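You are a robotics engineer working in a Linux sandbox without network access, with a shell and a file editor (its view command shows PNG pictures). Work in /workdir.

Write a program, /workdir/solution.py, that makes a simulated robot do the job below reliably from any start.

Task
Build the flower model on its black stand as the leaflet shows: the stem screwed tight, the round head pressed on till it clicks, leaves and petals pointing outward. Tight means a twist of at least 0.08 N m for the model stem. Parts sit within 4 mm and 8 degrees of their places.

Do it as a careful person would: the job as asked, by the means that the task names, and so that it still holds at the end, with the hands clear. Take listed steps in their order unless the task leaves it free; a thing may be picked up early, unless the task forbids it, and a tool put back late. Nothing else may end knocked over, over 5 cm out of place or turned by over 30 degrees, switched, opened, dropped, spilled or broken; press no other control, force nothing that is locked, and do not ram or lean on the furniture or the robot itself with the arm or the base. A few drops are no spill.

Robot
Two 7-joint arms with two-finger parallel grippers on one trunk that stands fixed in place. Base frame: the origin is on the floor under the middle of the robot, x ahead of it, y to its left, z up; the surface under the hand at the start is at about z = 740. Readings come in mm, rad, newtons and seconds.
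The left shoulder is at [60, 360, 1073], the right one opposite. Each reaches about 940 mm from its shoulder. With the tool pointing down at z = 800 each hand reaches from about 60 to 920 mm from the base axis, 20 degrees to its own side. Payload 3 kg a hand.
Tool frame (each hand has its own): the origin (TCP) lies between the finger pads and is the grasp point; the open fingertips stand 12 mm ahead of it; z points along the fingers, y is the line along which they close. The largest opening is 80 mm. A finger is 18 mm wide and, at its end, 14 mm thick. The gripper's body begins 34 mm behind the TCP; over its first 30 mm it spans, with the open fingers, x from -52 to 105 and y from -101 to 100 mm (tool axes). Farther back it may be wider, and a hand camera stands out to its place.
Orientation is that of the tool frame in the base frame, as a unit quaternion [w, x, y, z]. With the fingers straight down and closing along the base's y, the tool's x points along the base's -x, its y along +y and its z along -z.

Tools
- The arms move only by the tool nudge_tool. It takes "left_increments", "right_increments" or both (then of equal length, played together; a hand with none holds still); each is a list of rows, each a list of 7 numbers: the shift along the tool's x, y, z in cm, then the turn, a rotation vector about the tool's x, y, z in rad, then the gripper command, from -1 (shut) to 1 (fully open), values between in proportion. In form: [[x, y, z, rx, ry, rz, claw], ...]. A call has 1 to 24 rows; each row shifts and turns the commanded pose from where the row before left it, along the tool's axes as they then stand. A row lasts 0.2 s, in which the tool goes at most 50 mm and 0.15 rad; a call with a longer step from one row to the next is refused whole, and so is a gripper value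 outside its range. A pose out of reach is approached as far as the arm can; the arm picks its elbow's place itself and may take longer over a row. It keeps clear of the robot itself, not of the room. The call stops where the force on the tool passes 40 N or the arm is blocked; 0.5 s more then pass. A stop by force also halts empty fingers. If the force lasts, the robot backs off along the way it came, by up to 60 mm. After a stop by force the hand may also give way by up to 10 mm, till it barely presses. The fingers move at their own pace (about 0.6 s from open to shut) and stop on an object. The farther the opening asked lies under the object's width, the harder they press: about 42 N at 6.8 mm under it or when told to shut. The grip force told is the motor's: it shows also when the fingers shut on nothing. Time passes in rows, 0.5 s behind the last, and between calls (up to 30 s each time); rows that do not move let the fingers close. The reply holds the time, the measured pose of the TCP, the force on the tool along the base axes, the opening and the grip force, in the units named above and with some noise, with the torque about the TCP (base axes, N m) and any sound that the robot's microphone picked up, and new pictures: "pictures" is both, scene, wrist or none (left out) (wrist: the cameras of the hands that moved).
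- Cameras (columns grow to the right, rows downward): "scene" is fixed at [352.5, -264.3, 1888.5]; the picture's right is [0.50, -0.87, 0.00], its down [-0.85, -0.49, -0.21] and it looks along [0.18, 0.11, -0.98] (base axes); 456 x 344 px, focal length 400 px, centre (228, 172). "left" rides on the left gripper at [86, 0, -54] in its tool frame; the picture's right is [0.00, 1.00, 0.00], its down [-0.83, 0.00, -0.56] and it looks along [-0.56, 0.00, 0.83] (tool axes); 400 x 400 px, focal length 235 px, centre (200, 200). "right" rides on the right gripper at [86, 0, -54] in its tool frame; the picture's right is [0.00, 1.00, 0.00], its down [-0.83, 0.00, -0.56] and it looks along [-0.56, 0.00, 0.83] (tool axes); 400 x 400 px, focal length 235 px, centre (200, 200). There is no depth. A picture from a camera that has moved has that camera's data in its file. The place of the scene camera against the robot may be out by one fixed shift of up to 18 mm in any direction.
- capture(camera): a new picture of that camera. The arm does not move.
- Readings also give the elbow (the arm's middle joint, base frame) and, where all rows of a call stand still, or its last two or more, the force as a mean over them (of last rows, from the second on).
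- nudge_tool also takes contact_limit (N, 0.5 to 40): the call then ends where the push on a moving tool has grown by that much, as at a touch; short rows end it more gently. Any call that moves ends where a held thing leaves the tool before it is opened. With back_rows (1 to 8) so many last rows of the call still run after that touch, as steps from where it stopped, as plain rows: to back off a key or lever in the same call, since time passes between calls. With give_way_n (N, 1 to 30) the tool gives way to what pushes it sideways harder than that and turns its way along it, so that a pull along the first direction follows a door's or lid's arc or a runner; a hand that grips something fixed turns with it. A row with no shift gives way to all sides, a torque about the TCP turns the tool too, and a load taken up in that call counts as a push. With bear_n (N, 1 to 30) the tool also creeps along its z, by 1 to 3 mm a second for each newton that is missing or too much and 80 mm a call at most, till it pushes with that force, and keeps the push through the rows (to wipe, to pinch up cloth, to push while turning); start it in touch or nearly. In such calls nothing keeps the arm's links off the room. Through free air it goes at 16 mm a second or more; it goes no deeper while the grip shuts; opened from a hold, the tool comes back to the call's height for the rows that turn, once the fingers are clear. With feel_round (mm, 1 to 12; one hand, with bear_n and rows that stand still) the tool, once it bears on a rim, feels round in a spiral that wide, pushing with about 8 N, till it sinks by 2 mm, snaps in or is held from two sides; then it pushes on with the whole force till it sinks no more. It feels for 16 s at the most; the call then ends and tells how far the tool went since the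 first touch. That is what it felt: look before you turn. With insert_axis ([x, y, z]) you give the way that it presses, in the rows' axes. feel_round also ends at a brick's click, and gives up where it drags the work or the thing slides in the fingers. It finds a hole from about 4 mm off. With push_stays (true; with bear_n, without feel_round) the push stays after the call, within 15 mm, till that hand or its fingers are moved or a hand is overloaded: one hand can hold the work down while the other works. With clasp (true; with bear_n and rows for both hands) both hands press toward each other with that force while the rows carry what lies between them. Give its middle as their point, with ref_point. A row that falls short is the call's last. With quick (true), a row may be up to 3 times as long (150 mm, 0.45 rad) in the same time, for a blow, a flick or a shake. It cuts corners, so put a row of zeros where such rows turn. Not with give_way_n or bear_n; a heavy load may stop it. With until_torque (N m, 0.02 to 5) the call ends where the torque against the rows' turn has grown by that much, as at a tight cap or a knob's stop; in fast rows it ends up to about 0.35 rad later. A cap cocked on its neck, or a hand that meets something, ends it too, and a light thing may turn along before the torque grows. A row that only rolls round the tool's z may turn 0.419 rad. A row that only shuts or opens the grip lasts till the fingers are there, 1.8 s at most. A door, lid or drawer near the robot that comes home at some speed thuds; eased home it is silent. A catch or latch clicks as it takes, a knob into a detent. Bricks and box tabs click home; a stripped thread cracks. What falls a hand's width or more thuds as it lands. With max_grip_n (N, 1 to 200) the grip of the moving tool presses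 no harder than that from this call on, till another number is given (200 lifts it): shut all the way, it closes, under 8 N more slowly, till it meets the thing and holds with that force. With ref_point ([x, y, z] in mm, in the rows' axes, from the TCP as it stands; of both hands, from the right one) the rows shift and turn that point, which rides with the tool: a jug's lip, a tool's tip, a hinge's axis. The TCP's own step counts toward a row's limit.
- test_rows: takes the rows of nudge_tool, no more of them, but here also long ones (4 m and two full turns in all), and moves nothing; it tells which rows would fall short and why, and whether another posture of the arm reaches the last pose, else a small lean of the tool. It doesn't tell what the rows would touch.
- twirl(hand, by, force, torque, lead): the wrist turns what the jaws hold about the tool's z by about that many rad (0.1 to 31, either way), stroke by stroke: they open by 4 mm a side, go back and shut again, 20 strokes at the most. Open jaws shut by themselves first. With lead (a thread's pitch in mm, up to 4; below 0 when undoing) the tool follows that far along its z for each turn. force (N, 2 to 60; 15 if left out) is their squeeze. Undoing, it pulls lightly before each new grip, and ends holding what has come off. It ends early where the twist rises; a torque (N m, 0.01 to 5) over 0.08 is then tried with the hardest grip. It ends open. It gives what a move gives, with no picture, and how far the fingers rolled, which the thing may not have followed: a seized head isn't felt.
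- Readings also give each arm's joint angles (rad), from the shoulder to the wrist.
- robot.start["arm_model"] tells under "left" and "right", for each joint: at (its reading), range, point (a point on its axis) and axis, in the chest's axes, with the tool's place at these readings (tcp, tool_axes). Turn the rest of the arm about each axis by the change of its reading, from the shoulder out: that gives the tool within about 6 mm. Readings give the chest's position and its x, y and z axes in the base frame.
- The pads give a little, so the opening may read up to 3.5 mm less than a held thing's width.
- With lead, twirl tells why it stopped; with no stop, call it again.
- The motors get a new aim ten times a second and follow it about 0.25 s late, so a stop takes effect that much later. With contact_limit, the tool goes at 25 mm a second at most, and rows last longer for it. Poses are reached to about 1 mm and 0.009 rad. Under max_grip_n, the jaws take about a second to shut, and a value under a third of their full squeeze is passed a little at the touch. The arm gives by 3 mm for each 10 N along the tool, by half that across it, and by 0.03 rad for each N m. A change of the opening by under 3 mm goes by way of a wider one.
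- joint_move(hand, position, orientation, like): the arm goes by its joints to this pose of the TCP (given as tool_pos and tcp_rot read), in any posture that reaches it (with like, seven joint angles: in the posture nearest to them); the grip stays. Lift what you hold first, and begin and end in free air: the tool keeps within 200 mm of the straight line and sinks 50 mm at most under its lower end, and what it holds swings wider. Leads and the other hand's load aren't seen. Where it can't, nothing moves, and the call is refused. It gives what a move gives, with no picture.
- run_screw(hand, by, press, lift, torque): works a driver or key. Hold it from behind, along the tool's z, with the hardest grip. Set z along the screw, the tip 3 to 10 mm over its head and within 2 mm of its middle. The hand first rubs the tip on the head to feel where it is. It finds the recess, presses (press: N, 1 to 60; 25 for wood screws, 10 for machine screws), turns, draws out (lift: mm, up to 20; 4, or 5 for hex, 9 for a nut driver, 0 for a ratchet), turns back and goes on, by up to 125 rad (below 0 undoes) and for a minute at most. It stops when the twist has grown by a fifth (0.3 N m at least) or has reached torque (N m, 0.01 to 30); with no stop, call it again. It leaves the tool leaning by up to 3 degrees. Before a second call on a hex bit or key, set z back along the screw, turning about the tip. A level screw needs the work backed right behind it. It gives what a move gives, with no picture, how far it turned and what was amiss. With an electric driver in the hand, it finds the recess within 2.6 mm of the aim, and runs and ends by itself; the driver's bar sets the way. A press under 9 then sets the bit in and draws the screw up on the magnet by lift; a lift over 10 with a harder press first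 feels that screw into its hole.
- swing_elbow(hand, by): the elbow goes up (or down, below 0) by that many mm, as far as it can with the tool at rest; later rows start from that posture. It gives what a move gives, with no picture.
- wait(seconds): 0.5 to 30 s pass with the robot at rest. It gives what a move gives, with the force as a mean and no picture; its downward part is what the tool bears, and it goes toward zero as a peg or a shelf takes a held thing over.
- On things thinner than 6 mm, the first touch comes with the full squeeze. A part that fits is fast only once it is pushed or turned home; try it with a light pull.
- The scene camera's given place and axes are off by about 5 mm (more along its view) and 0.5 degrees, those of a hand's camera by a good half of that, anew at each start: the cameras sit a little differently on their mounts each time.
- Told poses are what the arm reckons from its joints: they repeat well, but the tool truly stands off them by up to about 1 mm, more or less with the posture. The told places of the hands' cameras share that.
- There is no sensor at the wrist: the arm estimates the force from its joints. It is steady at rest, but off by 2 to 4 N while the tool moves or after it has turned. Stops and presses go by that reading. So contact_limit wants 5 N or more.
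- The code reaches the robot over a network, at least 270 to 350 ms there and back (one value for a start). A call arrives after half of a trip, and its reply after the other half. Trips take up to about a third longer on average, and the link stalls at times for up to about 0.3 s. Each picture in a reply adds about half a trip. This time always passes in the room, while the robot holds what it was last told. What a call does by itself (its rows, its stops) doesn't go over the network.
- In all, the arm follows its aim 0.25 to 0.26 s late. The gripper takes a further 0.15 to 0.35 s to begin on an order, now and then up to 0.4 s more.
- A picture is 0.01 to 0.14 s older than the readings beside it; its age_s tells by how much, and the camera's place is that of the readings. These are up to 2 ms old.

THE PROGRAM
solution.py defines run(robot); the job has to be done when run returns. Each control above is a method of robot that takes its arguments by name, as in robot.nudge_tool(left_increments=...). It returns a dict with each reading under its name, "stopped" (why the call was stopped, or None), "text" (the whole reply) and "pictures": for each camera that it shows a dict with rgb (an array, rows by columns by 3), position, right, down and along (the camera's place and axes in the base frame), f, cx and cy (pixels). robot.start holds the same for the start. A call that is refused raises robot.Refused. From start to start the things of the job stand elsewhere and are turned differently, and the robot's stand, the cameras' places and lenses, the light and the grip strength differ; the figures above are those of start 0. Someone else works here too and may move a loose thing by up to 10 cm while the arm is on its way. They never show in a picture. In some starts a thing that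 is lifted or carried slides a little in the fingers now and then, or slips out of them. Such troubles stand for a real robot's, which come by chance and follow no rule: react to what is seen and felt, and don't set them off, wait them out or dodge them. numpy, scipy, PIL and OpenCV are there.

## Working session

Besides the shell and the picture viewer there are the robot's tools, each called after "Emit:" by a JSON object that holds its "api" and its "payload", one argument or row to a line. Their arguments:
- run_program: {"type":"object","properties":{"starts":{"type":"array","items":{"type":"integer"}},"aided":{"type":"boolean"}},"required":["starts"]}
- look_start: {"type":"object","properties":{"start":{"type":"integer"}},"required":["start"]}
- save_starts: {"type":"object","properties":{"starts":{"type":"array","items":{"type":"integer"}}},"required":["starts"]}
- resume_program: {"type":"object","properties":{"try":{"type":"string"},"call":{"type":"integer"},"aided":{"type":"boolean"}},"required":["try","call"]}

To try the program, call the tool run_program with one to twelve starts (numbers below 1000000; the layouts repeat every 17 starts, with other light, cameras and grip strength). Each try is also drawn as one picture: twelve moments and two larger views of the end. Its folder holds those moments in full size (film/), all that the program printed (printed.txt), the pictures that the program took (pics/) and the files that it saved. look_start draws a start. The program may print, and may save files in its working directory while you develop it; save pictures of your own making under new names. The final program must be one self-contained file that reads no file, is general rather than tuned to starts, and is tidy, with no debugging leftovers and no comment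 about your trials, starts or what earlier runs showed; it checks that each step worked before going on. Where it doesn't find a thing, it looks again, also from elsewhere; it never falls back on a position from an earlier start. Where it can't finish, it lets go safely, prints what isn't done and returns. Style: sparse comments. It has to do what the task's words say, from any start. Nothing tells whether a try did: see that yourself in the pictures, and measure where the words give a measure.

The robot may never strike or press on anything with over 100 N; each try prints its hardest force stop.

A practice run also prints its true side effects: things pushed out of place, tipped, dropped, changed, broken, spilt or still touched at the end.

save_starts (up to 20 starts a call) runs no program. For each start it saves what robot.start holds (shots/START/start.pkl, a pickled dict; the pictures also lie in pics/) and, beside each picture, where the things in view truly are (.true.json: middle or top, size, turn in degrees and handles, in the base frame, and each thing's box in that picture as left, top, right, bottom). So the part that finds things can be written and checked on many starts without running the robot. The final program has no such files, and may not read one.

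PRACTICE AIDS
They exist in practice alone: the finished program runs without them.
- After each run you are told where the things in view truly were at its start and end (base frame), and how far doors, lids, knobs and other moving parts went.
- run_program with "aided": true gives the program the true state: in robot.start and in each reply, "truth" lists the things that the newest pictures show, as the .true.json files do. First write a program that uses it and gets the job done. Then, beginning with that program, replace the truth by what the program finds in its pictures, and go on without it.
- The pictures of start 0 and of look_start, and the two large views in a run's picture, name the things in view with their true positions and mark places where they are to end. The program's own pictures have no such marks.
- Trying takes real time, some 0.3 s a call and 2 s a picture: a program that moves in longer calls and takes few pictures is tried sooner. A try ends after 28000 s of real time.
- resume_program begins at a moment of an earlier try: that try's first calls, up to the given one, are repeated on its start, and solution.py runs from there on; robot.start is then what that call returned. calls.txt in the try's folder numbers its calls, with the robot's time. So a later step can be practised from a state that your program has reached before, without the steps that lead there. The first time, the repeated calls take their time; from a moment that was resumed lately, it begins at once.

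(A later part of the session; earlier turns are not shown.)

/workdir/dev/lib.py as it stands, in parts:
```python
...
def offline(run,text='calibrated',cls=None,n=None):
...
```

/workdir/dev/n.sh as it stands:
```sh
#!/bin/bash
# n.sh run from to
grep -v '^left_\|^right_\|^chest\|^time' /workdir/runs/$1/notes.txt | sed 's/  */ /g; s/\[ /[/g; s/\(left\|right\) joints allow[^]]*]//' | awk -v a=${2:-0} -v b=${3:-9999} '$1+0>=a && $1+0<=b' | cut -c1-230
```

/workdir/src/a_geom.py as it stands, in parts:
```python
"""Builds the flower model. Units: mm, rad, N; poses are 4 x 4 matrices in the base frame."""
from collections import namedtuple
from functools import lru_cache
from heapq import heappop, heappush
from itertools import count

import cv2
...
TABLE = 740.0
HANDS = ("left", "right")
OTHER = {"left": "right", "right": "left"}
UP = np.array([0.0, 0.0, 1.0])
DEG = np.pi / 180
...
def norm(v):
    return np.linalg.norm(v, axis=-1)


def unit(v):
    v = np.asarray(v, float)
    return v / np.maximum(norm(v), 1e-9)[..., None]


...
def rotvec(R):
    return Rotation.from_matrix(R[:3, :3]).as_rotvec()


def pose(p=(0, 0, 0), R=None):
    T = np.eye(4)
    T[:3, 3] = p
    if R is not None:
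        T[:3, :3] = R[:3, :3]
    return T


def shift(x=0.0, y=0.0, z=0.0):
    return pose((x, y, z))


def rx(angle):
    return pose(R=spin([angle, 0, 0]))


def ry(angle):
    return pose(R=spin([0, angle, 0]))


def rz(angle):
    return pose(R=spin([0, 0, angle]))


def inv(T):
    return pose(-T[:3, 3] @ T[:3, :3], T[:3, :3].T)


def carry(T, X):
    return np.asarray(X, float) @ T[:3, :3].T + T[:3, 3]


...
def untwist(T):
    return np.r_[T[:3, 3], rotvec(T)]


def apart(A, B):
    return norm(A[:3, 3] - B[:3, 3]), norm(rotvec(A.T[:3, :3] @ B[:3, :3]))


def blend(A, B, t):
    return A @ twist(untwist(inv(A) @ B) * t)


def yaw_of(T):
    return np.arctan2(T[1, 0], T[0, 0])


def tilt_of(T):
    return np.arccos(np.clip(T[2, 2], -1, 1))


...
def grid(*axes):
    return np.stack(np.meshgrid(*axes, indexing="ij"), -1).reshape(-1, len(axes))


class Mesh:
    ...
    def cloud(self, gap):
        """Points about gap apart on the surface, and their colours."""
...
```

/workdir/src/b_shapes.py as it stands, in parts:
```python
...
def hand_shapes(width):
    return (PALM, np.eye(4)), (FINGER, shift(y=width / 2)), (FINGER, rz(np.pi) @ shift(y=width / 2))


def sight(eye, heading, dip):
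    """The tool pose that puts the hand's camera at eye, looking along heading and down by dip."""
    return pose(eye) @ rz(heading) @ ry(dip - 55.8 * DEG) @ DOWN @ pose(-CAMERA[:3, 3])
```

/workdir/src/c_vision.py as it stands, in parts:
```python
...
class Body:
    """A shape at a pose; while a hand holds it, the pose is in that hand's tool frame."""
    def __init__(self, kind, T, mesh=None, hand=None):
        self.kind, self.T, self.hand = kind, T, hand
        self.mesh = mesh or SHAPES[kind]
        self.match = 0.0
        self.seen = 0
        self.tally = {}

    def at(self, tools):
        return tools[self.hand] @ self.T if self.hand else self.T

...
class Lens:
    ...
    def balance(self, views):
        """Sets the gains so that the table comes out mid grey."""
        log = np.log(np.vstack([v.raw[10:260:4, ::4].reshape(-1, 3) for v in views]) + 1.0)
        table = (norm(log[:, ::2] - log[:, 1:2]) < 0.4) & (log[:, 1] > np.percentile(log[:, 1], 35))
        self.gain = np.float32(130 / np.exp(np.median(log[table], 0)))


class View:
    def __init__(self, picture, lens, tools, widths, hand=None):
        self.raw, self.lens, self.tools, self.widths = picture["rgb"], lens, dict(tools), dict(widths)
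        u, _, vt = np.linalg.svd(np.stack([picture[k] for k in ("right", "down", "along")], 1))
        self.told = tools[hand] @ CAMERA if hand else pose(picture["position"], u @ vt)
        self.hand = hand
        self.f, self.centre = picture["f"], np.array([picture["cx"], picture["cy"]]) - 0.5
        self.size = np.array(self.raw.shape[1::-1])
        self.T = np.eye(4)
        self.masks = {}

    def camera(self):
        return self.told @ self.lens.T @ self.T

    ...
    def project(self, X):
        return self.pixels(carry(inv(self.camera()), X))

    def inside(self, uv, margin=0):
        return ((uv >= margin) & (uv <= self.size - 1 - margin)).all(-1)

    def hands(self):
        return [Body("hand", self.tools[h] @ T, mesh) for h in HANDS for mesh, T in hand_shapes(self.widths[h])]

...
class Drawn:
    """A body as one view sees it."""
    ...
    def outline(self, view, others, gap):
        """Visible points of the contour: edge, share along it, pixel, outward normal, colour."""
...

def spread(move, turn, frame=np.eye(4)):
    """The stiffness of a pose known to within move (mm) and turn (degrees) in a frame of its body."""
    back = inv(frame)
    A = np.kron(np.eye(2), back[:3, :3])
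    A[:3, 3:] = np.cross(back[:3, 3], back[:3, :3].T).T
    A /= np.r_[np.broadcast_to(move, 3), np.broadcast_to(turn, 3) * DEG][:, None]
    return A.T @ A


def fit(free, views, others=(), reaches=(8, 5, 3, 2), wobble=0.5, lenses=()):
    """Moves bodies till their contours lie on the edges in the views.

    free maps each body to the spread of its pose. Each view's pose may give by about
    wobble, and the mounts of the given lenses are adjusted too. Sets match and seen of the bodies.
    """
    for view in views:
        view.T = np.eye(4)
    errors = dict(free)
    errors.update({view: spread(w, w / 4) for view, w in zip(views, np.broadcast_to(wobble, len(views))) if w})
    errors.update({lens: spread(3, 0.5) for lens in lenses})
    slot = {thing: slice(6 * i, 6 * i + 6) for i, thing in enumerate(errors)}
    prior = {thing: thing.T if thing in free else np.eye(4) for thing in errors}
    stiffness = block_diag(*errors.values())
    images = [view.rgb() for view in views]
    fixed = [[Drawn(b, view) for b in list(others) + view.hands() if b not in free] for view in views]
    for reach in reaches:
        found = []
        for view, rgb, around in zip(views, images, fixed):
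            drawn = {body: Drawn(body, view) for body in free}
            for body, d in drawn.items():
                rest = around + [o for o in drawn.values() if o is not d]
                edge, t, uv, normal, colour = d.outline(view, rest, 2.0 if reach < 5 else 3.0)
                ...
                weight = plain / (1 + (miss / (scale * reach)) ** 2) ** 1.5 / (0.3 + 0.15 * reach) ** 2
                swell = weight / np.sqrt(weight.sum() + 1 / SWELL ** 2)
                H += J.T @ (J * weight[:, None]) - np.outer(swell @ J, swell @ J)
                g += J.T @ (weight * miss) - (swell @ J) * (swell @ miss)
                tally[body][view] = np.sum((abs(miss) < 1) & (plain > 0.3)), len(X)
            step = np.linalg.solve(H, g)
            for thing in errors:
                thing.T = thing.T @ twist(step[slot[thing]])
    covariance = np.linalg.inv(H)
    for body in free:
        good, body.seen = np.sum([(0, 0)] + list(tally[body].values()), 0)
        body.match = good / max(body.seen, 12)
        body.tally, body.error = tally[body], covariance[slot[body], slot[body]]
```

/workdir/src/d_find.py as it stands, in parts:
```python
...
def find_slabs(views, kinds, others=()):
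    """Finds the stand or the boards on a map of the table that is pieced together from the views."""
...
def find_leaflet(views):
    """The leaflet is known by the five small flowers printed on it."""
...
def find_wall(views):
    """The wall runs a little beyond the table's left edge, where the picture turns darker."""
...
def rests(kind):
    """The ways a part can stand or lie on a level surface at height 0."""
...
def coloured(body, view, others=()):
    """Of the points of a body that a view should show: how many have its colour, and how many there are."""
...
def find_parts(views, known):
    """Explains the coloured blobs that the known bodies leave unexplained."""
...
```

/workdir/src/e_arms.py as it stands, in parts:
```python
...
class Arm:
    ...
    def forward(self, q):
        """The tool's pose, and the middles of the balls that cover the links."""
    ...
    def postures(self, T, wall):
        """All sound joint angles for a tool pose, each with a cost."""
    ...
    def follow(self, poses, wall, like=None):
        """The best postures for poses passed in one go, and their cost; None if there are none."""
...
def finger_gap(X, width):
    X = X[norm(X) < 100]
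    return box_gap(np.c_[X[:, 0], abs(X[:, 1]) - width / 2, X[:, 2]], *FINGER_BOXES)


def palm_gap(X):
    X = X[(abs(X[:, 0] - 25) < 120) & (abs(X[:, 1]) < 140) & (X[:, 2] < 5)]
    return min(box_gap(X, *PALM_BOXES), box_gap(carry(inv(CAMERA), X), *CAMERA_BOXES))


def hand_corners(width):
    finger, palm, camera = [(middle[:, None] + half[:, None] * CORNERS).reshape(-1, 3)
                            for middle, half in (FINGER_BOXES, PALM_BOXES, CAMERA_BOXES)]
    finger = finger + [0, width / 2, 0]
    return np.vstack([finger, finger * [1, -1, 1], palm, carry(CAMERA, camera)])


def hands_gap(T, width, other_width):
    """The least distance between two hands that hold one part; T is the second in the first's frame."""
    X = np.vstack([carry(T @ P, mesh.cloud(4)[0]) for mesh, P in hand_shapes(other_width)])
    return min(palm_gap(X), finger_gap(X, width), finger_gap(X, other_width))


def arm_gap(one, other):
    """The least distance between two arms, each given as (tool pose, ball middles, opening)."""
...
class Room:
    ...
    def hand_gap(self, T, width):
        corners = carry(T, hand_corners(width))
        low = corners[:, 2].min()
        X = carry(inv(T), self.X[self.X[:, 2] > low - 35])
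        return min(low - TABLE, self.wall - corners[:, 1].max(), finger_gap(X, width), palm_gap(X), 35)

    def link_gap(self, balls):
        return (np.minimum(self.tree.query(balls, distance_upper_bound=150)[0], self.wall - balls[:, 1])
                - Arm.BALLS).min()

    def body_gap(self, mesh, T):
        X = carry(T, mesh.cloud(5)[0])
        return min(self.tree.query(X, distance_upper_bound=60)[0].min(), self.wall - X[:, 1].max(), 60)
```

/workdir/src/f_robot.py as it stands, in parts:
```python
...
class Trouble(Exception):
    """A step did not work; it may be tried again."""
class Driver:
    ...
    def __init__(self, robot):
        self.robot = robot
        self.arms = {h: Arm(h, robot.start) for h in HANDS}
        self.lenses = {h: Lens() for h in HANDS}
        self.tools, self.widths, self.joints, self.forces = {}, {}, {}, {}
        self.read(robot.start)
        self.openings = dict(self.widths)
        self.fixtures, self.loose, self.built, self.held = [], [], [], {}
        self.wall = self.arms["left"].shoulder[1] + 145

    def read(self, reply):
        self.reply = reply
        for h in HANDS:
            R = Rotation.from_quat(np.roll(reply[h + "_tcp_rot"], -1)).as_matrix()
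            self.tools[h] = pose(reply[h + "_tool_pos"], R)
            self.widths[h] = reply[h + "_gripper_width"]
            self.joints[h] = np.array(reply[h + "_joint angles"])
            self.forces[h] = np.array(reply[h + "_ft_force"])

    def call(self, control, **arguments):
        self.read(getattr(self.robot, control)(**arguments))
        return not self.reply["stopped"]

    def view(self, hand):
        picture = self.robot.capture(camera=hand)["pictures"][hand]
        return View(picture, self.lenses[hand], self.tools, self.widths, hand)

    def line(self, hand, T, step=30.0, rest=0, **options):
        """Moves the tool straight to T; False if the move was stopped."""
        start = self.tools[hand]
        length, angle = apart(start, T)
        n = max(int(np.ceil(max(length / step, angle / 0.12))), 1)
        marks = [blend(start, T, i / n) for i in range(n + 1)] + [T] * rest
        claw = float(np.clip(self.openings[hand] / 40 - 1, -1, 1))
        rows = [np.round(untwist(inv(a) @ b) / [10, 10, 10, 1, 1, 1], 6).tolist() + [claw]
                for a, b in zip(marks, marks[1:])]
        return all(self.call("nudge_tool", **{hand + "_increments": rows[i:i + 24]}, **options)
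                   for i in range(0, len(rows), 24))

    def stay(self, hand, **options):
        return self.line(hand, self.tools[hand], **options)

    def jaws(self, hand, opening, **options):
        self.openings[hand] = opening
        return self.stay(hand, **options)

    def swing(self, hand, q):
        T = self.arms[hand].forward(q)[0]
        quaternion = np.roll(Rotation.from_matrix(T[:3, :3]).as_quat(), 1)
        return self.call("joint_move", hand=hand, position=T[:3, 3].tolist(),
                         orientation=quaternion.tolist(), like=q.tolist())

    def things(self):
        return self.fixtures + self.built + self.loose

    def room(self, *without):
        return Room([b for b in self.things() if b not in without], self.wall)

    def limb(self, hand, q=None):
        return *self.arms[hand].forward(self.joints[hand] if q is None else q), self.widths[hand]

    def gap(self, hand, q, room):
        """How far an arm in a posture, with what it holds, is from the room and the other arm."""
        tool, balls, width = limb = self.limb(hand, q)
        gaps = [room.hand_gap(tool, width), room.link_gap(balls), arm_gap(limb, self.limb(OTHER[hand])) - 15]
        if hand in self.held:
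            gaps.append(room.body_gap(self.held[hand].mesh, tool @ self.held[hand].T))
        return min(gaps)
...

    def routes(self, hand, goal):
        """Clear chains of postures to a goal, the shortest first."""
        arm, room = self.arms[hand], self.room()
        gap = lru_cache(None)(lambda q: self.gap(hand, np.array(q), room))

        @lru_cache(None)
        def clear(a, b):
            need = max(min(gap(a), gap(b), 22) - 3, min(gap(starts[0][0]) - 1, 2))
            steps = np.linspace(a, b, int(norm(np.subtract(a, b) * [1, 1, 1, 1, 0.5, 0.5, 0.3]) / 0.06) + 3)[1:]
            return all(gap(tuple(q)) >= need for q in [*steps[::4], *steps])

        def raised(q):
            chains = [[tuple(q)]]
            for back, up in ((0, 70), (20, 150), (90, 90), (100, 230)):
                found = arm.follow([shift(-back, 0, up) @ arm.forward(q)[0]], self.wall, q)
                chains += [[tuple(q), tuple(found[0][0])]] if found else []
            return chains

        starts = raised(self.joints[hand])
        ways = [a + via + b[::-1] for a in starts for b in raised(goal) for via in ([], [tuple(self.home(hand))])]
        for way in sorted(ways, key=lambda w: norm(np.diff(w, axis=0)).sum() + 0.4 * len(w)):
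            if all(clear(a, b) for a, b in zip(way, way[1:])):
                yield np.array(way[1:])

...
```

View /workdir/start0/pics/000_scene.png

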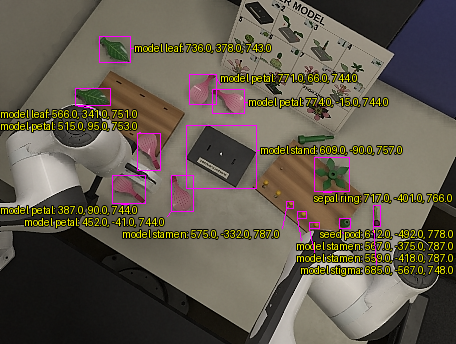

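View /workdir/runs/007_start32/film.png

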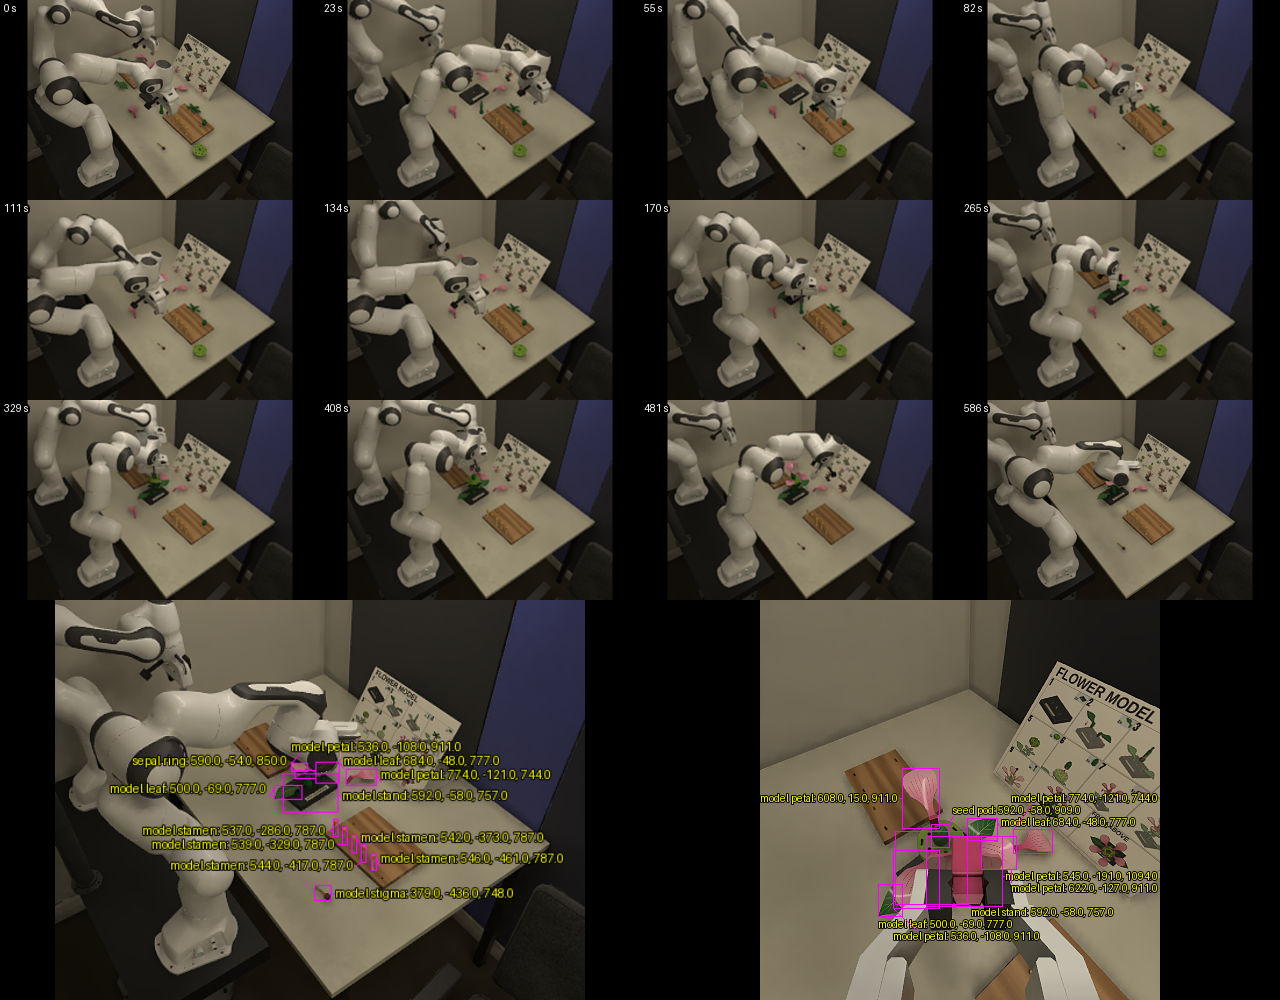

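```bash
cd /workdir && dev/n.sh 007_start32 0 400 | cut -c1-170 | awk 'NR<=12 || (NR>=62 && NR<=200)' | grep -v "^[0-9]* [0-9]*s \(at grip\|shut\|moved\)" | head -110
```

```text
20 26s first
38 89s calibrated
38 89s PLAN leaf [('left', 0.1, 18), ('left', 0.1, 10)]
40 98s look 0.99 182 [-1.84 0.3 0.86 0.51 0.09 0.11]
42 100s look 0.97 394 [0.18 0.07 -0.55 0.17 -0.09 -0.03]
46 108s watch 1.04 1.04
48 108s measure [131, 142, 2, 9] [662, 685, 150, 150] off [-0.71 0.18 57.67 -0.09 3.67 -0.07] grip [-1.05 0.27 -0.56 -0. 3.58 0.16]
51 111s measure [133, 142, 24, 30] [652, 688, 112, 112] off [-0.02 -0.62 17.11 0.29 0.05 -0.23] grip [-0.93 0.31 -0.71 0.15 3.67 0.21]
131 294s down [0.23 0.17 0.07 -0.18 0.27 -0.27] [-1.7 1.5 2.6] 
132 297s bear 5 [0.42 0.22 0.07 -0.08 0.15 -0.2 ] [-2.4 0.4 4. ] 
134 297s measure [268, 276, 94, 104] [47, 47, 44, 54] off [0.38 -0.38 -0.01 -0.15 0.25 -0.41] grip [-1.47 -0.38 0.31 -1.35 -1.8 1.31]
135 300s pull [0.31 -0.35 -0.01 -0.26 0.25 -0.48] [-0.9 1.2 -0.8] 
141 307s placed 0.94 0.91 [-0.63 -1.09 1.23 -0.21 0.2 -0.51] base [-0.06 0.98 -1.36 0.04 0.08 -0.02]
141 307s PLAN head [('right', 0.0, 0), ('right', 0.0, 0)]
144 312s look 0.98 372 [0.04 1.11 -0.36 0.28 0.78 0.02]
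146 314s look 0.98 761 [-0.3 0.1 0.22 -0. -0.14 -0. ]
151 324s watch 0.53 0.00
154 326s measure [351, 377, 119, 132] [12, 14, 34, 38] off [1.22 0.4 58.56 0.19 0.17 0.41] grip [-0.33 -0.14 0.43 0.07 -0.04 -0.23]
157 329s measure [351, 377, 123, 129] [15, 18, 31, 33] off [-0.76 -1.12 20.56 -0.15 0.01 -0.12] grip [-0.3 -0.17 0.42 -0.04 0.01 -0.27]
159 333s down [0.03 -0.06 13.56 -0.3 0.07 -0.12] [-1.6 -1.9 -2. ] 
160 335s bear 6 [0.04 0.08 4.56 -0.41 0.02 -0.12] [-2.8 -3.3 0.9] 
161 337s bear 12 [0.17 -0.08 2.26 -0.21 -0.14 -0.12] [-4.7 -3.9 12.1]  / heard: snap
162 340s bear 20 [0.43 0.02 2.16 -0.12 -0.35 -0.12] [-7.5 -5.9 19.4] 
163 342s bear 28 [1.27 1.1 -0.54 0.08 -0.51 -0.22] [-7.6 -5.9 27.4] 
165 342s measure [369, 395, 117, 123] [13, 15, 27, 30] off [-0.28 -0.22 3.33 -1.17 0.69 -0.22] grip [0.82 -0.15 -2.39 -0.28 1.73 -0.41]
166 345s pull [-0.52 -0.17 3.23 -1.02 0.89 0.03] [-0.5 -0.7 8.9] 
172 354s placed 0.96 0.98 [-0.52 -0.38 2.72 -0.68 0.45 -0.32] base [-0.2 -0.43 1.04 0.01 -0. 0.03]
172 354s PLAN pod [('right', 0.0, 1), ('right', 0.0, 1)]
175 359s look 0.76 86 [-1.44 0.37 1.94 0.45 1.37 -0.22]
177 362s look 0.71 240 [0.58 0.11 -1.13 -0.02 -1.28 1.57]
181 369s watch 1.05 1.05
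183 369s measure [138, 149, 37, 46] [346, 346, 157, 163] off [-1.04 -0.09 70.31 -0.59 -1.03 1.27] grip [1.25 -0.11 -1.38 0.7 -0.95 -1.12]
186 372s measure [137, 154, 32, 42] [355, 355, 149, 156] off [-1.11 0.16 28.88 0.16 0.01 1.26] grip [1.17 -0.09 -1.3 0.52 -0.56 -2.59]
188 376s down [0.19 0.02 0.29 0.16 0.02 -0.04] [-0.6 0.9 0.2] 
189 379s bear 6 [0.28 -0.07 0.19 0.17 -0.14 -0.04] [-0.8 2.1 5.3] 
190 381s bear 12 [0.27 -0.38 0.09 -0.06 -0.24 -0.04] [-2.9 0.8 10.7] 
192 381s measure [113, 120, 23, 23] [307, 313, 106, 110] off [0.41 -0.5 0.07 -0.03 -0.6 -2.06] grip [0.63 -0.19 -1.1 0.43 -0.43 -0.45]
193 384s pull [0.48 -0.27 0.17 0.19 -0.33 -2.06] [-1. 0.6 3.6] 
199 393s placed 0.86 0.99 [0.39 0.5 0.05 1.42 -0.24 -2.16] base [-0.35 -0.27 0.09 0.18 0.03 0.17]
199 393s PLAN petal [('right', 0.3, 28), ('right', 0.0, 9)]
202 398s look 0.94 218 [-1.65 -0.6 1.42 -0.19 -0.22 -0.06]
204 400s look 0.91 472 [0.06 0.22 -0.37 0.06 -0. 0.01]
209 408s watch 1.16 1.16
211 408s measure [145, 156, 108, 132] [400, 403, 135, 138] off [-2.86 -0.04 58.64 0.51 1.05 0.58] grip [0.82 -0.29 -2.14 -0.4 1.12 -0.57]
214 411s measure [106, 118, 94, 103] [468, 491, 120, 125] off [-1.8 0. 17.16 -0.49 -0.02 -0.14] grip [2. -0.16 -2.25 -0.18 1.04 -0.21]
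216 415s down [-0.49 -0.43 0.08 0. -0.13 -0.08] [-0.5 -0.7 1.5] 
217 417s bear 6 [-0.44 -0.62 -0.02 0. -0.13 -0.08] [-1.9 -1. 6.6] 
218 420s bear 12 [-0.4 -0.69 -0.02 0.09 -0.2 -0.07] [-3.7 -1.7 10.5] 
220 420s measure [62, 69, 77, 82] [490, 553, 74, 78] off [-0.25 -0.02 0.56 0.39 -0.57 0.18] grip [2.27 -0.12 -2.11 -0.53 0.52 -0.3 ]
221 422s pull [-0.4 0.03 0.66 0.3 -0.5 0.17] [-0.7 0.7 3.6] 
227 430s placed 0.88 0.99 [0.01 -0.19 1.18 -0. 3.04 0.05] base [-0.5 -0.13 -0.05 -0.21 0.1 0.12]
227 430s PLAN petal [('left', 0.2, 18), ('left', 0.3, 21)]
229 433s look 0.91 270 [-1.65 -0.29 1.03 -0.23 0.03 -0.43]
231 435s look 0.82 651 [-0.16 -0.1 -0.45 -0.29 0.13 0.17]
237 450s watch 0.84 0.00
240 454s measure [348, 407, 110, 138] [23, 26, 121, 133] off [1.4 1.09 58.04 0.06 -0.63 -0.35] grip [-0.09 0.28 -0.73 -0.05 0.1 0.01]
243 456s measure [338, 408, 90, 110] [63, 68, 108, 119] off [-1.42 -0.05 17.08 -0.08 -0. 0.19] grip [-0.04 0.28 -0.83 -0.04 0.11 0. ]
245 460s down [-0.26 -0.3 -0.13 0.12 0.06 -0.14] [-0.1 -0.1 -0.6] 
246 462s bear 6 [-0.22 -0.13 -0.23 0.02 0.1 -0.15] [-1.9 1.3 5.7] 
247 465s bear 12 [-0.23 0.33 -0.44 0.1 0.06 -0.03] [-4.1 1.9 11.5] 
249 465s measure [316, 410, 84, 99] [78, 92, 70, 86] off [-0.78 -0.08 -0.42 -0.55 0.14 -0.67] grip [0.01 0.21 -1.09 -0.58 -0.01 -0.23]
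250 468s pull [-0.99 -0.16 -0.42 -0.53 0.14 -0.77] [-2.3 1.1 3.8] 
256 475s placed 0.93 0.92 [0.15 0.07 -0.33 -0.59 4.83 0.05] base [0.26 0.3 -0.12 0.25 0.16 -0.34]
256 475s PLAN petal [('right', 2.7, 43), ('right', 0.2, 4)]
259 487s look 0.95 221 [-1.08 -0.79 0.7 -0.59 0.09 -0.16]
261 488s look 0.87 419 [-0.71 0.12 0.05 -0. 0.2 0.05]
266 502s watch 0.60 0.00
269 506s measure [124, 134, 36, 37] [255, 292, 94, 98] off [-0.85 0.04 58.68 -0.02 -0.78 -0.07] grip [0.62 -0.16 -1.18 -0.02 -0.08 -0.01]
272 508s measure [114, 120, 23, 26] [287, 328, 90, 94] off [-1.01 -0.47 17.66 0.4 -1.17 0.44] grip [2.15 -0.32 -1.51 -0.29 -0.76 -0.45]
274 512s down [0.12 0.08 0.31 0.37 0.06 -0.55] [-0.2 0.3 3.4] 
275 514s bear 6 [0.29 0.16 0.31 0.44 -0.03 -0.45] [0.2 1.1 4.1] 
276 517s bear 12 [0.37 0.34 0.21 0.44 -0.03 -0.45] [-1.8 0.2 11.6] 
278 517s measure [86, 92, 9, 11] [322, 363, 79, 86] off [0.56 0.46 -0.26 0.53 -0.92 -0.47] grip [1.92 -0.29 -1.04 -0.38 -1.51 -0.52]
279 520s pull [0.4 0.56 -0.16 0.37 -0.89 -0.46] [-1. 0.7 4.9] 
285 528s placed 0.94 0.98 [0.66 0.13 0.05 0.43 3.63 0.13] base [-0.25 0.27 0.05 0.05 0.12 0.06]
285 528s PLAN petal [('left', 0.1, 2), ('left', 0.5, 70), ('right', 1.0, 70), ('right', 1.1, 90), ('left', 0.8, 90), ('left', 0.3, 1)]
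287 549s look 0.91 249 [-1.33 0.3 1.27 -0.41 -0.31 -0.17]
289 552s look 0.94 576 [0.27 0.17 -0.79 0.01 -0.06 -0.02]
298 568s pass look 0.80 440 [-0.63 -0.03 -1.25 0.3 0.54 -0.32]
300 571s pass look 0.79 518 [-0.21 -0.2 -1.55 0.47 0.28 -0.26]
302 574s pass shut {'left': 13.4, 'right': 13.0} {'left': array([2.3, -0.3, 2.1]), 'right': array([0.9, -1.6, 2.1])}
```

```bash
cd /workdir && mkdir -p old && cp -r src old/src1 && python - <<'EOF'
import re
p='src/c_vision.py'; s=open(p).read()
s=s.replace('''        self.tally = {}

    def at''','''        self.tally = {}
        self.base = self.seat = self.grip = None

    def at''')
s=s.replace('''    def __init__(self, picture, lens, tools, widths, hand=None):
        self.raw, self.lens, self.tools, self.widths = picture["rgb"], lens, dict(tools), dict(widths)
        u, _, vt = np.linalg.svd(np.stack([picture[k] for k in ("right", "down", "along")], 1))
        self.told = tools[hand] @ CAMERA if hand else pose(picture["position"], u @ vt)
        self.hand = hand
''','''    """A picture from a hand's camera, with both hands as they stood."""

    def __init__(self, picture, lens, tools, widths, hand, held=()):
        self.raw, self.lens, self.tools, self.widths = picture["rgb"], lens, dict(tools), dict(widths)
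        self.hand, self.held = hand, list(held)
''')
s=s.replace("return self.told @ self.lens.T @ self.T","return self.tools[self.hand] @ CAMERA @ self.lens.T @ self.T")
s=s.replace('''        return [Body("hand", self.tools[h] @ T, mesh) for h in HANDS for mesh, T in hand_shapes(self.widths[h])]''',
'''        return self.held + [Body("hand", T, mesh, h) for h in HANDS for mesh, T in hand_shapes(self.widths[h])]''')
a=s.index('def spread('); b=s.index('def fit(')
s=s[:a]+'''def spread(move, turn, frame=np.eye(4)):
    """The six likely errors of a pose known to within move (mm) and turn (degrees) in a frame of its body."""
    A = np.kron(np.eye(2), frame[:3, :3])
    A[:3, 3:] = np.cross(frame[:3, 3], frame[:3, :3].T).T
    return A * np.r_[np.broadcast_to(move, 3), np.broadcast_to(turn, 3) * DEG]


'''+s[b:]
s=s.replace('wobble=0.5, lenses=()):','wobble=0.5, lenses=(), joined=()):')
s=s.replace('''    free maps each body to the spread of its pose. Each view's pose may give by about
    wobble, and the mounts of the given lenses are adjusted too. Sets match and seen of the bodies.''',
'''    free maps each body to the spread of its pose; the joined ones may also shift as a whole. Each view's
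    pose may give by about wobble, and the mounts of the given lenses are adjusted too.''')
s=s.replace('''    stiffness = block_diag(*errors.values())
''','''    own = block_diag(*errors.values())
    shared = np.vstack([spread(2, [0.3, 0.3, 2], inv(thing.T) @ joined[0].T) if thing in joined else np.zeros((6, 6))
                        for thing in errors])
    stiffness = np.linalg.inv(own @ own.T + shared @ shared.T)
''')
s=s.replace('''    covariance = np.linalg.inv(H)
''','')
s=s.replace("        body.tally, body.error = tally[body], covariance[slot[body], slot[body]]","        body.tally = tally[body]")
open(p,'w').write(s)

p='src/f_robot.py'; s=open(p).read()
s=s.replace('''        self.tools, self.widths, self.joints, self.forces = {}, {}, {}, {}
        self.read(robot.start)
        self.openings = dict(self.widths)
''','''        self.tools, self.widths, self.joints = {}, {}, {}
        self.read(robot.start)
        self.aims, self.openings = dict(self.tools), dict(self.widths)
''')
s=s.replace('''            self.forces[h] = np.array(reply[h + "_ft_force"])
''','')
s=s.replace("self.tools, self.widths, hand)","self.tools, self.widths, hand, self.held.values())")
a=s.index('    def line('); b=s.index('    def things(')
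s=s[:a]+'''    def line(self, hand, T, step=30.0, rest=0, **options):
        """Moves the tool straight to T; False if it was stopped or fell short."""
        start = self.aims[hand]
        length, angle = apart(start, T)
        n = max(int(np.ceil(max(length / step, angle / 0.12))), 1)
        marks = [blend(start, T, i / n) for i in range(n + 1)] + [T] * rest
        claw = float(np.clip(self.openings[hand] / 40 - 1, -1, 1))
        rows = [np.round(untwist(inv(a) @ b) / [10, 10, 10, 1, 1, 1], 6).tolist() + [claw]
                for a, b in zip(marks, marks[1:])]
        arrived = all(self.call("nudge_tool", **{hand + "_increments": rows[i:i + 24]}, **options)
                      for i in range(0, len(rows), 24)) and within(T, self.tools[hand], 4, 2)
        self.aims[hand] = T if arrived else self.tools[hand]
        return arrived

    def move(self, hand, T, **options):
        if not self.line(hand, T, **options):
            raise Trouble(f"the {hand} hand did not arrive: {self.reply['stopped'] or 'out of reach'}")

    def jaws(self, hand, opening):
        self.openings[hand] = opening
        self.line(hand, self.aims[hand])

    def press(self, hand, force, **options):
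        """Bears straight down; the arm gives, so its aim ends below the tool."""
        self.line(hand, self.aims[hand], rest=7, bear_n=force, insert_axis=(-self.tools[hand][2, :3]).tolist(), **options)
        self.aims[hand] = shift(z=-0.4 * force) @ self.tools[hand]

    def swing(self, hand, q, splits=2):
        """Moves an arm by its joints, in shorter stages if the whole move is refused."""
        T = self.arms[hand].forward(q)[0]
        quaternion = np.roll(Rotation.from_matrix(T[:3, :3]).as_quat(), 1)
        try:
            arrived = self.call("joint_move", hand=hand, position=T[:3, 3].tolist(),
                                orientation=quaternion.tolist(), like=q.tolist())
        except self.robot.Refused as refusal:
            if not splits:
                raise Trouble(f"the {hand} arm cannot get there: {refusal}")
            self.swing(hand, (self.joints[hand] + q) / 2, splits - 1)
            return self.swing(hand, q, splits - 1)
        self.aims[hand] = T if within(T, self.tools[hand], 4, 2) else self.tools[hand]
        if not arrived:
            raise Trouble(f"the {hand} arm was stopped: {self.reply['stopped']}")

'''+s[b:]
a=s.index('    def routes('); 
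s=s[:a]+'''    def route(self, hand, goal):
        """The shortest clear chain of postures to a goal, or None."""
        arm, room = self.arms[hand], self.room()
        gap = lru_cache(None)(lambda q: self.gap(hand, np.array(q), room))

        @lru_cache(None)
        def clear(a, b):
            need = max(min(gap(a), gap(b), 25) - 3, min(gap(starts[0][0]) - 1, 2))
            steps = np.linspace(a, b, int(norm(np.subtract(a, b) * [1, 1, 1, 1, 0.5, 0.5, 0.3]) / 0.06) + 3)[1:]
            return all(gap(tuple(q)) >= need for q in [*steps[::4], *steps])

        def raised(q):
            chains = [[tuple(q)]]
            for back, up in ((0, 70), (20, 150), (90, 90), (100, 230), (0, 270)):
                found = arm.follow([shift(-back, 0, up) @ arm.forward(q)[0]], self.wall, q)
                chains += [[tuple(q), tuple(found[0][0])]] if found else []
            return chains

        starts, ends, home = raised(self.joints[hand]), raised(goal), tuple(self.home(hand))
        ways = [a + via + b[::-1] for a in starts for b in ends for via in ([], [home])]
        ways.sort(key=lambda way: norm(np.diff(way, axis=0)).sum() + 0.4 * len(way))
        return next((way[1:] for way in ways if all(clear(a, b) for a, b in zip(way, way[1:]))), None)

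    def go(self, hand, goal, ask_way=True):
        """Takes an arm to a posture; the other arm makes way if it must."""
        if within(self.limb(hand, goal)[0], self.tools[hand], 3, 1.5) and norm(goal - self.joints[hand]) < 0.5:
            return
        way = self.route(hand, goal)
        if not way and ask_way:
            self.park(OTHER[hand])
            way = self.route(hand, goal)
        if not way:
            raise Trouble(f"the {hand} arm finds no clear way")
        for q in way:
            self.swing(hand, np.array(q))

    def park(self, hand):
        self.go(hand, self.home(hand), False)


'''
open(p,'w').write(s)

p='src/a_geom.py'; s=open(p).read()
s=s.replace('''def blend(''','''def within(A, B, mm, degrees):
    length, angle = apart(A, B)
    return length < mm and angle < degrees * DEG


def blend(''')
s=s.replace('''from collections import namedtuple
from functools import lru_cache
from heapq import heappop, heappush
from itertools import count
''','''from collections import namedtuple
from contextlib import suppress
from functools import lru_cache
from operator import itemgetter
''')
open(p,'w').write(s)
EOF
cat > src/g_plan.py <<'EOF'
# ---------------------------------------------------------------- choosing grips

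Grip = namedtuple("Grip", "T width cost final")
Stop = namedtuple("Stop", "cost hand grip T q what")
NO_STOP = Stop(np.inf, *[None] * 5)
NO_PLAN = np.inf, None
COST = itemgetter(0)

ENTRY = {"leaf": 12, "stem": 13, "sepal": 30, "head": 13, "pod": 24, "petal": 12, "stamen": 11, "stigma": 11}
HOVER = 60
MAX_LEAN = 62 * DEG


@lru_cache(None)
def grips(kind):
    """Tool poses in a part's frame; a final grip serves for fitting the part."""
    flips, across, behind = (0, 180), (60, 75, 90, 105, 120), range(-200, -89, 20)
    families = {  # height on the part, how far ahead of the TCP, width, leans, turns, cost, final
        "leaf": [(19, 3.5, 19.4, range(-50, 31, 10), flips, 0, True),
                 (24, 3.5, 19.4, range(-60, 31, 10), flips, 1, True),
                 (-6, 6, 18, behind, flips, 2, False)],
        "petal": [(20, 3.5, 13.4, range(-40, 31, 10), flips, 0, True),
                  (24, 3.5, 13.4, range(-60, 31, 10), flips, 0.5, True),
                  (26, 3.5, 13.4, range(-15, 16, 5), flips, 1.2, True),
                  (-6, 6, 12, behind, flips, 2, False)],
        "stem": [(74, 3.5, 18, [0], [0], 0, True),
                 (68, 4.5, 18, (40, 50, 60), flips, 0, False),
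                 (36, 3.5, 18, (*across, 135), flips, 0.5, False)],
        "sepal": [(16.5, 3.5, 26, [0], range(0, 72, 18), 0, True),
                  (17.5, 3.5, 26, (-15, 15), flips, 1.5, True)],
        "head": [(12, 3.5, 13.8, [0], range(0, 72, 18), 0, True),
                 (15, 3.5, 13.8, (-20, 20), flips, 1.5, True)],
        "pod": [(20, 3.5, 26.8, (0, 20, 40, 55), flips, 0, True),
                (29, 3.5, 26.8, [0], [0], 2, True),
                (9, 3.5, 26.8, (90, 120, 150, 180), flips, 2, False)],
        "stamen": [(58, 3.5, 12, (0, 20), flips, 0, True),
                   (24, 8, 5.2, across, flips, 2, False)],
        "stigma": [(45, 3.5, 17.8, (0, 20), flips, 0, True),
                   (45, 8.5, 17.8, [58], flips, 2, True),
                   (45, 5, 17.8, [86], flips, 1, False),
                   (17, 7, 6.8, (*across, 86), flips, 1, False)],
    }
    found = []
    for z, ahead, width, leans, turns, cost, final in families[kind]:
        for lean, turn in grid(leans, turns) * DEG:
            T = shift(z=z) @ ry(lean) @ rz(turn) @ DOWN @ shift(z=-ahead)
            X = carry(inv(T), SHAPES[kind].cloud(2)[0])
            blade_hides_seat = kind in BLADED and T[0, 0] > 0
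            if palm_gap(X) > 2 and finger_gap(X, width) > -0.5:
                found.append(Grip(T, width, cost + final * (lean ** 2 + blade_hides_seat), final))
    return found


@lru_cache(None)
def spins(kind):
    """The turns about its axis that leave a part looking the same."""
    return [rz(a * DEG) for a in range(0, 360, 18 if kind in ROUND else 360 if kind in BLADED else 72)]


def levelled(part):
    """A round part's pose, turned about its axis till its y is level."""
    return part.T @ rz(np.arctan2(part.T[2, 1], part.T[2, 0])) if part.kind in ROUND else part.T


def lean_of(tool):
    return tilt_of(tool @ DOWN)


def tightness(gap):
    return np.inf if gap < 0.7 else 2.5 / min(gap, 8) - 2.5 / 8


class Planner:
    """Finds where to take a part and where to fit it, with a hand-over or a set-down between if need be."""

    def __init__(self, driver, kind, shunned=()):
        self.arms, self.wall, self.kind, self.shunned = driver.arms, driver.wall, kind, shunned
        self.room, self.room_without = driver.room(), lru_cache(None)(driver.room)
        self.grips = grips(kind) + [part.grip for part in driver.held.values()]
        self.takes = [Stop(0, hand, part.grip, driver.tools[hand], None, None) for hand, part in driver.held.items()]
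        if not self.takes:
            places = [(part, levelled(part)) for part in driver.loose if part.kind == kind]
            self.takes = self.stops(self.grips, places, self.taking, (0, -12, 12) if kind in BLADED else (0,))

    def stops(self, among, *arguments):
        found = [self.best(hand, grip, *arguments) for grip in among for hand in HANDS]
        return [stop for stop in found if stop is not NO_STOP]

    def best(self, hand, grip, places, price, rolls=(0,)):
        """The cheapest stop over places (what, pose), the part's spins and the hand's rolls."""
        options, best = [], NO_STOP
        for what, place in places:
            for T, roll in [(place @ S @ grip.T @ rx(roll * DEG), roll) for S in spins(self.kind) for roll in rolls]:
                if lean_of(T) < MAX_LEAN:
                    failures = sum(s.hand == hand and within(s.T, T, 12, 25) for s in self.shunned)
                    options.append((grip.cost / 2 + lean_of(T) ** 2 + abs(roll) / 4 + 1.5 * failures, T, what))
        for cost, T, what in sorted(options, key=COST):
            if cost >= best.cost - 0.02:
                break
            if cost + self.arms[hand].postures(T, self.wall)[1].min(initial=np.inf) < best.cost:
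                gap, path = price(grip, T, what)
                found = cost + tightness(gap) < best.cost and self.arms[hand].follow(path, self.wall)
                if found and self.room.link_gap(self.arms[hand].forward(found[0][1])[1]) > 5:
                    best = min(best, Stop(cost + tightness(gap) + found[1], hand, grip, T, found[0][0], what), key=COST)
        return best

    def taking(self, grip, T, part):
        """The least gap and the path for taking a part up or setting it down."""
        room, opening, X = self.room_without(part), grip.width + 10, SHAPES[self.kind].cloud(3)[0]
        gap = min(room.hand_gap(T @ shift(z=-d), opening) for d in (0, 20, HOVER))
        own = min(finger_gap(carry(inv(grip.T @ shift(z=-d)), X), opening) for d in (12, 24, 36))
        above = min(room.hand_gap(shift(z=d) @ T, grip.width) for d in (20, 50))
        return min(gap, 2 * own, above), [T @ shift(z=-HOVER), T, shift(z=50) @ T]

    def fitting(self, grip, T, _):
        path = [shift(z=ENTRY[self.kind] + 45) @ T, T, T @ shift(z=-45)]
        return min(self.room.hand_gap(P, grip.width + 7) for P in path + [shift(z=20) @ T]), path

    def passing(self, giver, given, taken):
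        """The cost and both hands' stops for passing the part in mid air."""
        taker, best, part = OTHER[giver], NO_PLAN, SHAPES[self.kind].cloud(3)[0]
        for S in [np.eye(4)] + [rz(np.pi)] * (self.kind in ROUND):
            A, B = given.T, S @ taken.T
            if (A[:3, 2] @ B[:3, 2] > 0.35 or hands_gap(inv(A) @ B, given.width, taken.width) < 3
                    or any(finger_gap(carry(inv(g.T @ shift(z=-d)), part), g.width + 10) < 2
                           for g in (given, taken) for d in (15, 30))):
                continue
            y = unit(A[:3, 2] - B[:3, 2]) * (1 if giver == "right" else -1)
            z = -unit(A[:3, 2] + B[:3, 2] + 1e-3 * A[:3, 0])
            for x, side, height, yaw, pitch in grid([420, 540], [0, -200, 120], [150, 240, 340], [0, -0.6, 0.6], [0, -0.6]):
                H = shift(x, side, TABLE + height) @ rz(yaw) @ ry(pitch) @ pose(R=np.array([np.cross(y, z), y, z]))
                cost = height / 150 + lean_of(H @ A) ** 2 + 1.5 * sum(within(s.T, H @ A, 12, 25) for s in self.shunned)
                stops, limbs = [], []
                for hand, grip, T in ((giver, given, H @ A), (taker, taken, H @ B)):
                    found = cost < best[0] and self.arms[hand].follow([T, T @ shift(z=-HOVER)], self.wall)
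                    if not found:
                        break
                    cost += found[1]
                    stops.append(Stop(found[1], hand, grip, T, found[0][hand == taker], None))
                    limbs.append(self.arms[hand].forward(found[0][0]))
                if len(stops) == 2 and cost < best[0]:
                    gaps = [min(self.room.hand_gap(T, 40), self.room.link_gap(balls)) for T, balls in limbs]
                    links = (cdist(limbs[0][1], limbs[1][1]) - Arm.BALLS - Arm.BALLS[:, None]).min()
                    if min(*gaps, links, self.room.body_gap(SHAPES[self.kind], H)) > 30:
                        best = cost, stops
        return best

    def clear_spots(self):
        """Bare places on the table: between the arms, on the left and on the right."""
        spots = grid(np.arange(380, 700, 15), np.arange(-560, 340, 15), [TABLE])
        margin = cKDTree(self.room.X[:, :2]).query(spots[:, :2])[0] - SHAPES[self.kind].radius
        worth = np.where(margin > 8, np.minimum(margin, 70), -1e3)
        return [spots[np.argmax(worth - 0.25 * norm(spots[:, :2] - (500, y)))] for y in (0, 250, -380)]

    def setting_down(self, puts=()):
        """The best way to lay the part where one of the puts can take it up, or else between the arms."""
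        best, spots, stands = NO_PLAN, self.clear_spots(), self.kind in ("stem", "sepal", "head", "pod")
        for rest in rests(self.kind)[not stands:]:
            def suited(stops):
                leans = [min(lean_of(rest @ S @ s.grip.T) for S in spins(self.kind)) for s in stops]
                ranked = sorted([(s.cost + 3 * lean ** 2, s) for s, lean in zip(stops, leans) if lean < MAX_LEAN], key=COST)
                return [s for hand in HANDS for s in [s for _, s in ranked if s.hand == hand][:3]]

            def visit(stop, place):
                there = self.best(stop.hand, stop.grip, [(None, place)], self.taking)
                return stop.cost + there.cost, [stop, there]

            before, after = suited(self.takes), suited(puts)
            for rank, yaw in grid(range(3), range(0, 360, 360 if rest[2, 2] > 0.999 else 60)):
                place = pose(spots[rank]) @ rz(yaw * DEG) @ rest
                onward = min([visit(stop, place)[0] for stop in after if before] + [40 + 3 * rank])
                if onward < best[0]:
                    cost, stops = min([NO_PLAN] + [visit(stop, place) for stop in before], key=COST)
                    best = min(best, (cost + onward, stops), key=COST)
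        return best

    def plan(self, base, seats):
        """The stops that bring a part to one of the seats, or at least to a better place; None if there are none."""
        puts = self.stops([g for g in self.grips if g.final], [((base, s), base.T @ s) for s in seats], self.fitting)
        pairs = sorted([(a.cost + b.cost, [a, b]) for a in self.takes for b in puts], key=COST)
        best = next((pair for pair in pairs for a, b in [pair[1]] if a.hand == b.hand and a.grip is b.grip), NO_PLAN)
        if pairs and pairs[0][0] + 4 < best[0]:
            cost, stops = self.setting_down(puts)
            best = min(best, (cost + 3, stops), key=COST)
        for cost, (a, b) in pairs:
            if a.hand != b.hand and cost + 7 < best[0]:
                extra, stops = self.passing(a.hand, a.grip, b.grip)
                if cost + extra + 4 < best[0]:
                    best = cost + extra + 4, [a, *stops, b]
        return best[1]


EOF
cat > src/h_survey.py <<'EOF'
# ---------------------------------------------------------------- looking round

CORE = ("stand", "stem", "head")
PLAY = {"stand": (0.3, 0.05), "stem": (0.2, 0.1), "head": (0.3, [0.2, 0.2, 0.7]), "sepal": (0.3, 1), "pod": (0.3, 0.5)}


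def misfit(part):
    """How far a fitted part is from its seat, in mm and rad."""
    T = inv(part.base.T @ part.seat) @ part.T
    return norm(T[:3, 3]), tilt_of(T) if part.kind in ROUND else norm(rotvec(T))


class Surveyor(Driver):
    """Finds the things on the table and how the cameras sit on the hands."""

    sweeps = 0

    def look(self, hand, T):
        """A view from a tool pose; none if the arm cannot get there."""
        found = self.arms[hand].follow([T], self.wall)
        if found and found[1] < 2.5 and self.room().hand_gap(T, 80) > 25:
            with suppress(Trouble):
                self.go(hand, found[0][0])
                return [self.view(hand)]
        return []

    def sweep(self):
        """Views of the whole table, each time from other places."""
        views, (ahead, aside, rise) = [], ((0, 0, 0), (-50, -30, 30), (50, -60, 50))[self.sweeps % 3]
        self.sweeps += 1
        for hand, inner, outer in (("left", 30, 280), ("right", -210, -480)):
            for x, y, dip in ((420, inner, 74), (600, inner, 64), (510, (inner + outer) / 2, 70),
                              (600, outer, 64), (420, outer, 74)):
                views += self.look(hand, sight((x + ahead, y + aside, TABLE + 330 + rise), 0, dip * DEG))
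        return views

    def circle(self, hand, middle, headings, dip, far):
        """Views of a point from several sides."""
        views = []
        for heading in np.multiply(headings, DEG):
            along = (rz(heading) @ ry(dip * DEG))[:3, 0]
            views += self.look(hand, sight(middle - far * along, heading, dip * DEG))
        with suppress(Trouble):
            self.park(hand)
        return views

    def survey(self):
        """Finds everything afresh and calibrates the cameras on it."""
        views = [self.view(hand) for hand in HANDS] + self.sweep()
        for hand in HANDS:
            self.lenses[hand].balance([v for v in views if v.hand == hand])
        self.fixtures = find_leaflet(views)
        self.built = find_slabs(views, ["stand"], self.fixtures)
        if not self.built or not self.fixtures and self.sweeps < 3:
            self.built = []
            raise Trouble("the stand or the leaflet was not found")
        self.wall = find_wall(views)
        self.fixtures += find_slabs(views, ["board", "rack"], self.fixtures)
        slabs = {b: FLAT for b in self.things() if b.kind in SLABS}
        fit(slabs, views, self.things(), (6, 4, 3), 0.3, self.lenses.values())
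        self.loose = find_parts(views, self.things())
        note(self, "first")
        for hand in HANDS:
            handy = np.array([500, self.arms[hand].shoulder[1] / 2 - 80, TABLE])
            nearest = min((b.middle() for b in self.built + self.loose), key=lambda X: norm(X - handy))
            views += self.circle(hand, (handy + nearest) / 2, (-135, -75, 75, 135), 56, 240)
        free = slabs | {part: spread(4, 5) for part in self.loose}
        fit(free, views, self.things(), (6, 4, 2), 0.3, self.lenses.values())
        note(self, "calibrated", [b.kind for b in self.loose] if len(self.loose) != 17 else "")

    def place_model(self, T):
        change = T @ inv(self.built[0].T)
        for body in self.built:
            body.T = change @ body.T

    def gauge(self, views, wobble, doubtful=()):
        """Fits the model, and a part in hand, to the views; False if the model is not where it was."""
        stand = self.built[0]
        self.place_model(pose((*stand.T[:2, 3], TABLE)) @ rz(yaw_of(stand.T)))
        before = [body.T for body in self.built]
        free = {b: spread(3, 4) if b in doubtful else spread(*PLAY.get(b.kind, (0.3, 2))) for b in self.built}
        free |= {part: spread(1.5, 4, inv(part.T)) for part in self.held.values() if len(views) == 2}
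        fit(free, views, self.things(), (8, 5, 3, 2), wobble, joined=self.built)
        if sum((body.match - 0.55) * body.seen for body in self.built) > 0:
            return True
        for body, T in zip(self.built, before):
            body.T = T
        return False

    def find_model(self, views):
        """Looks for a stand that has been moved."""
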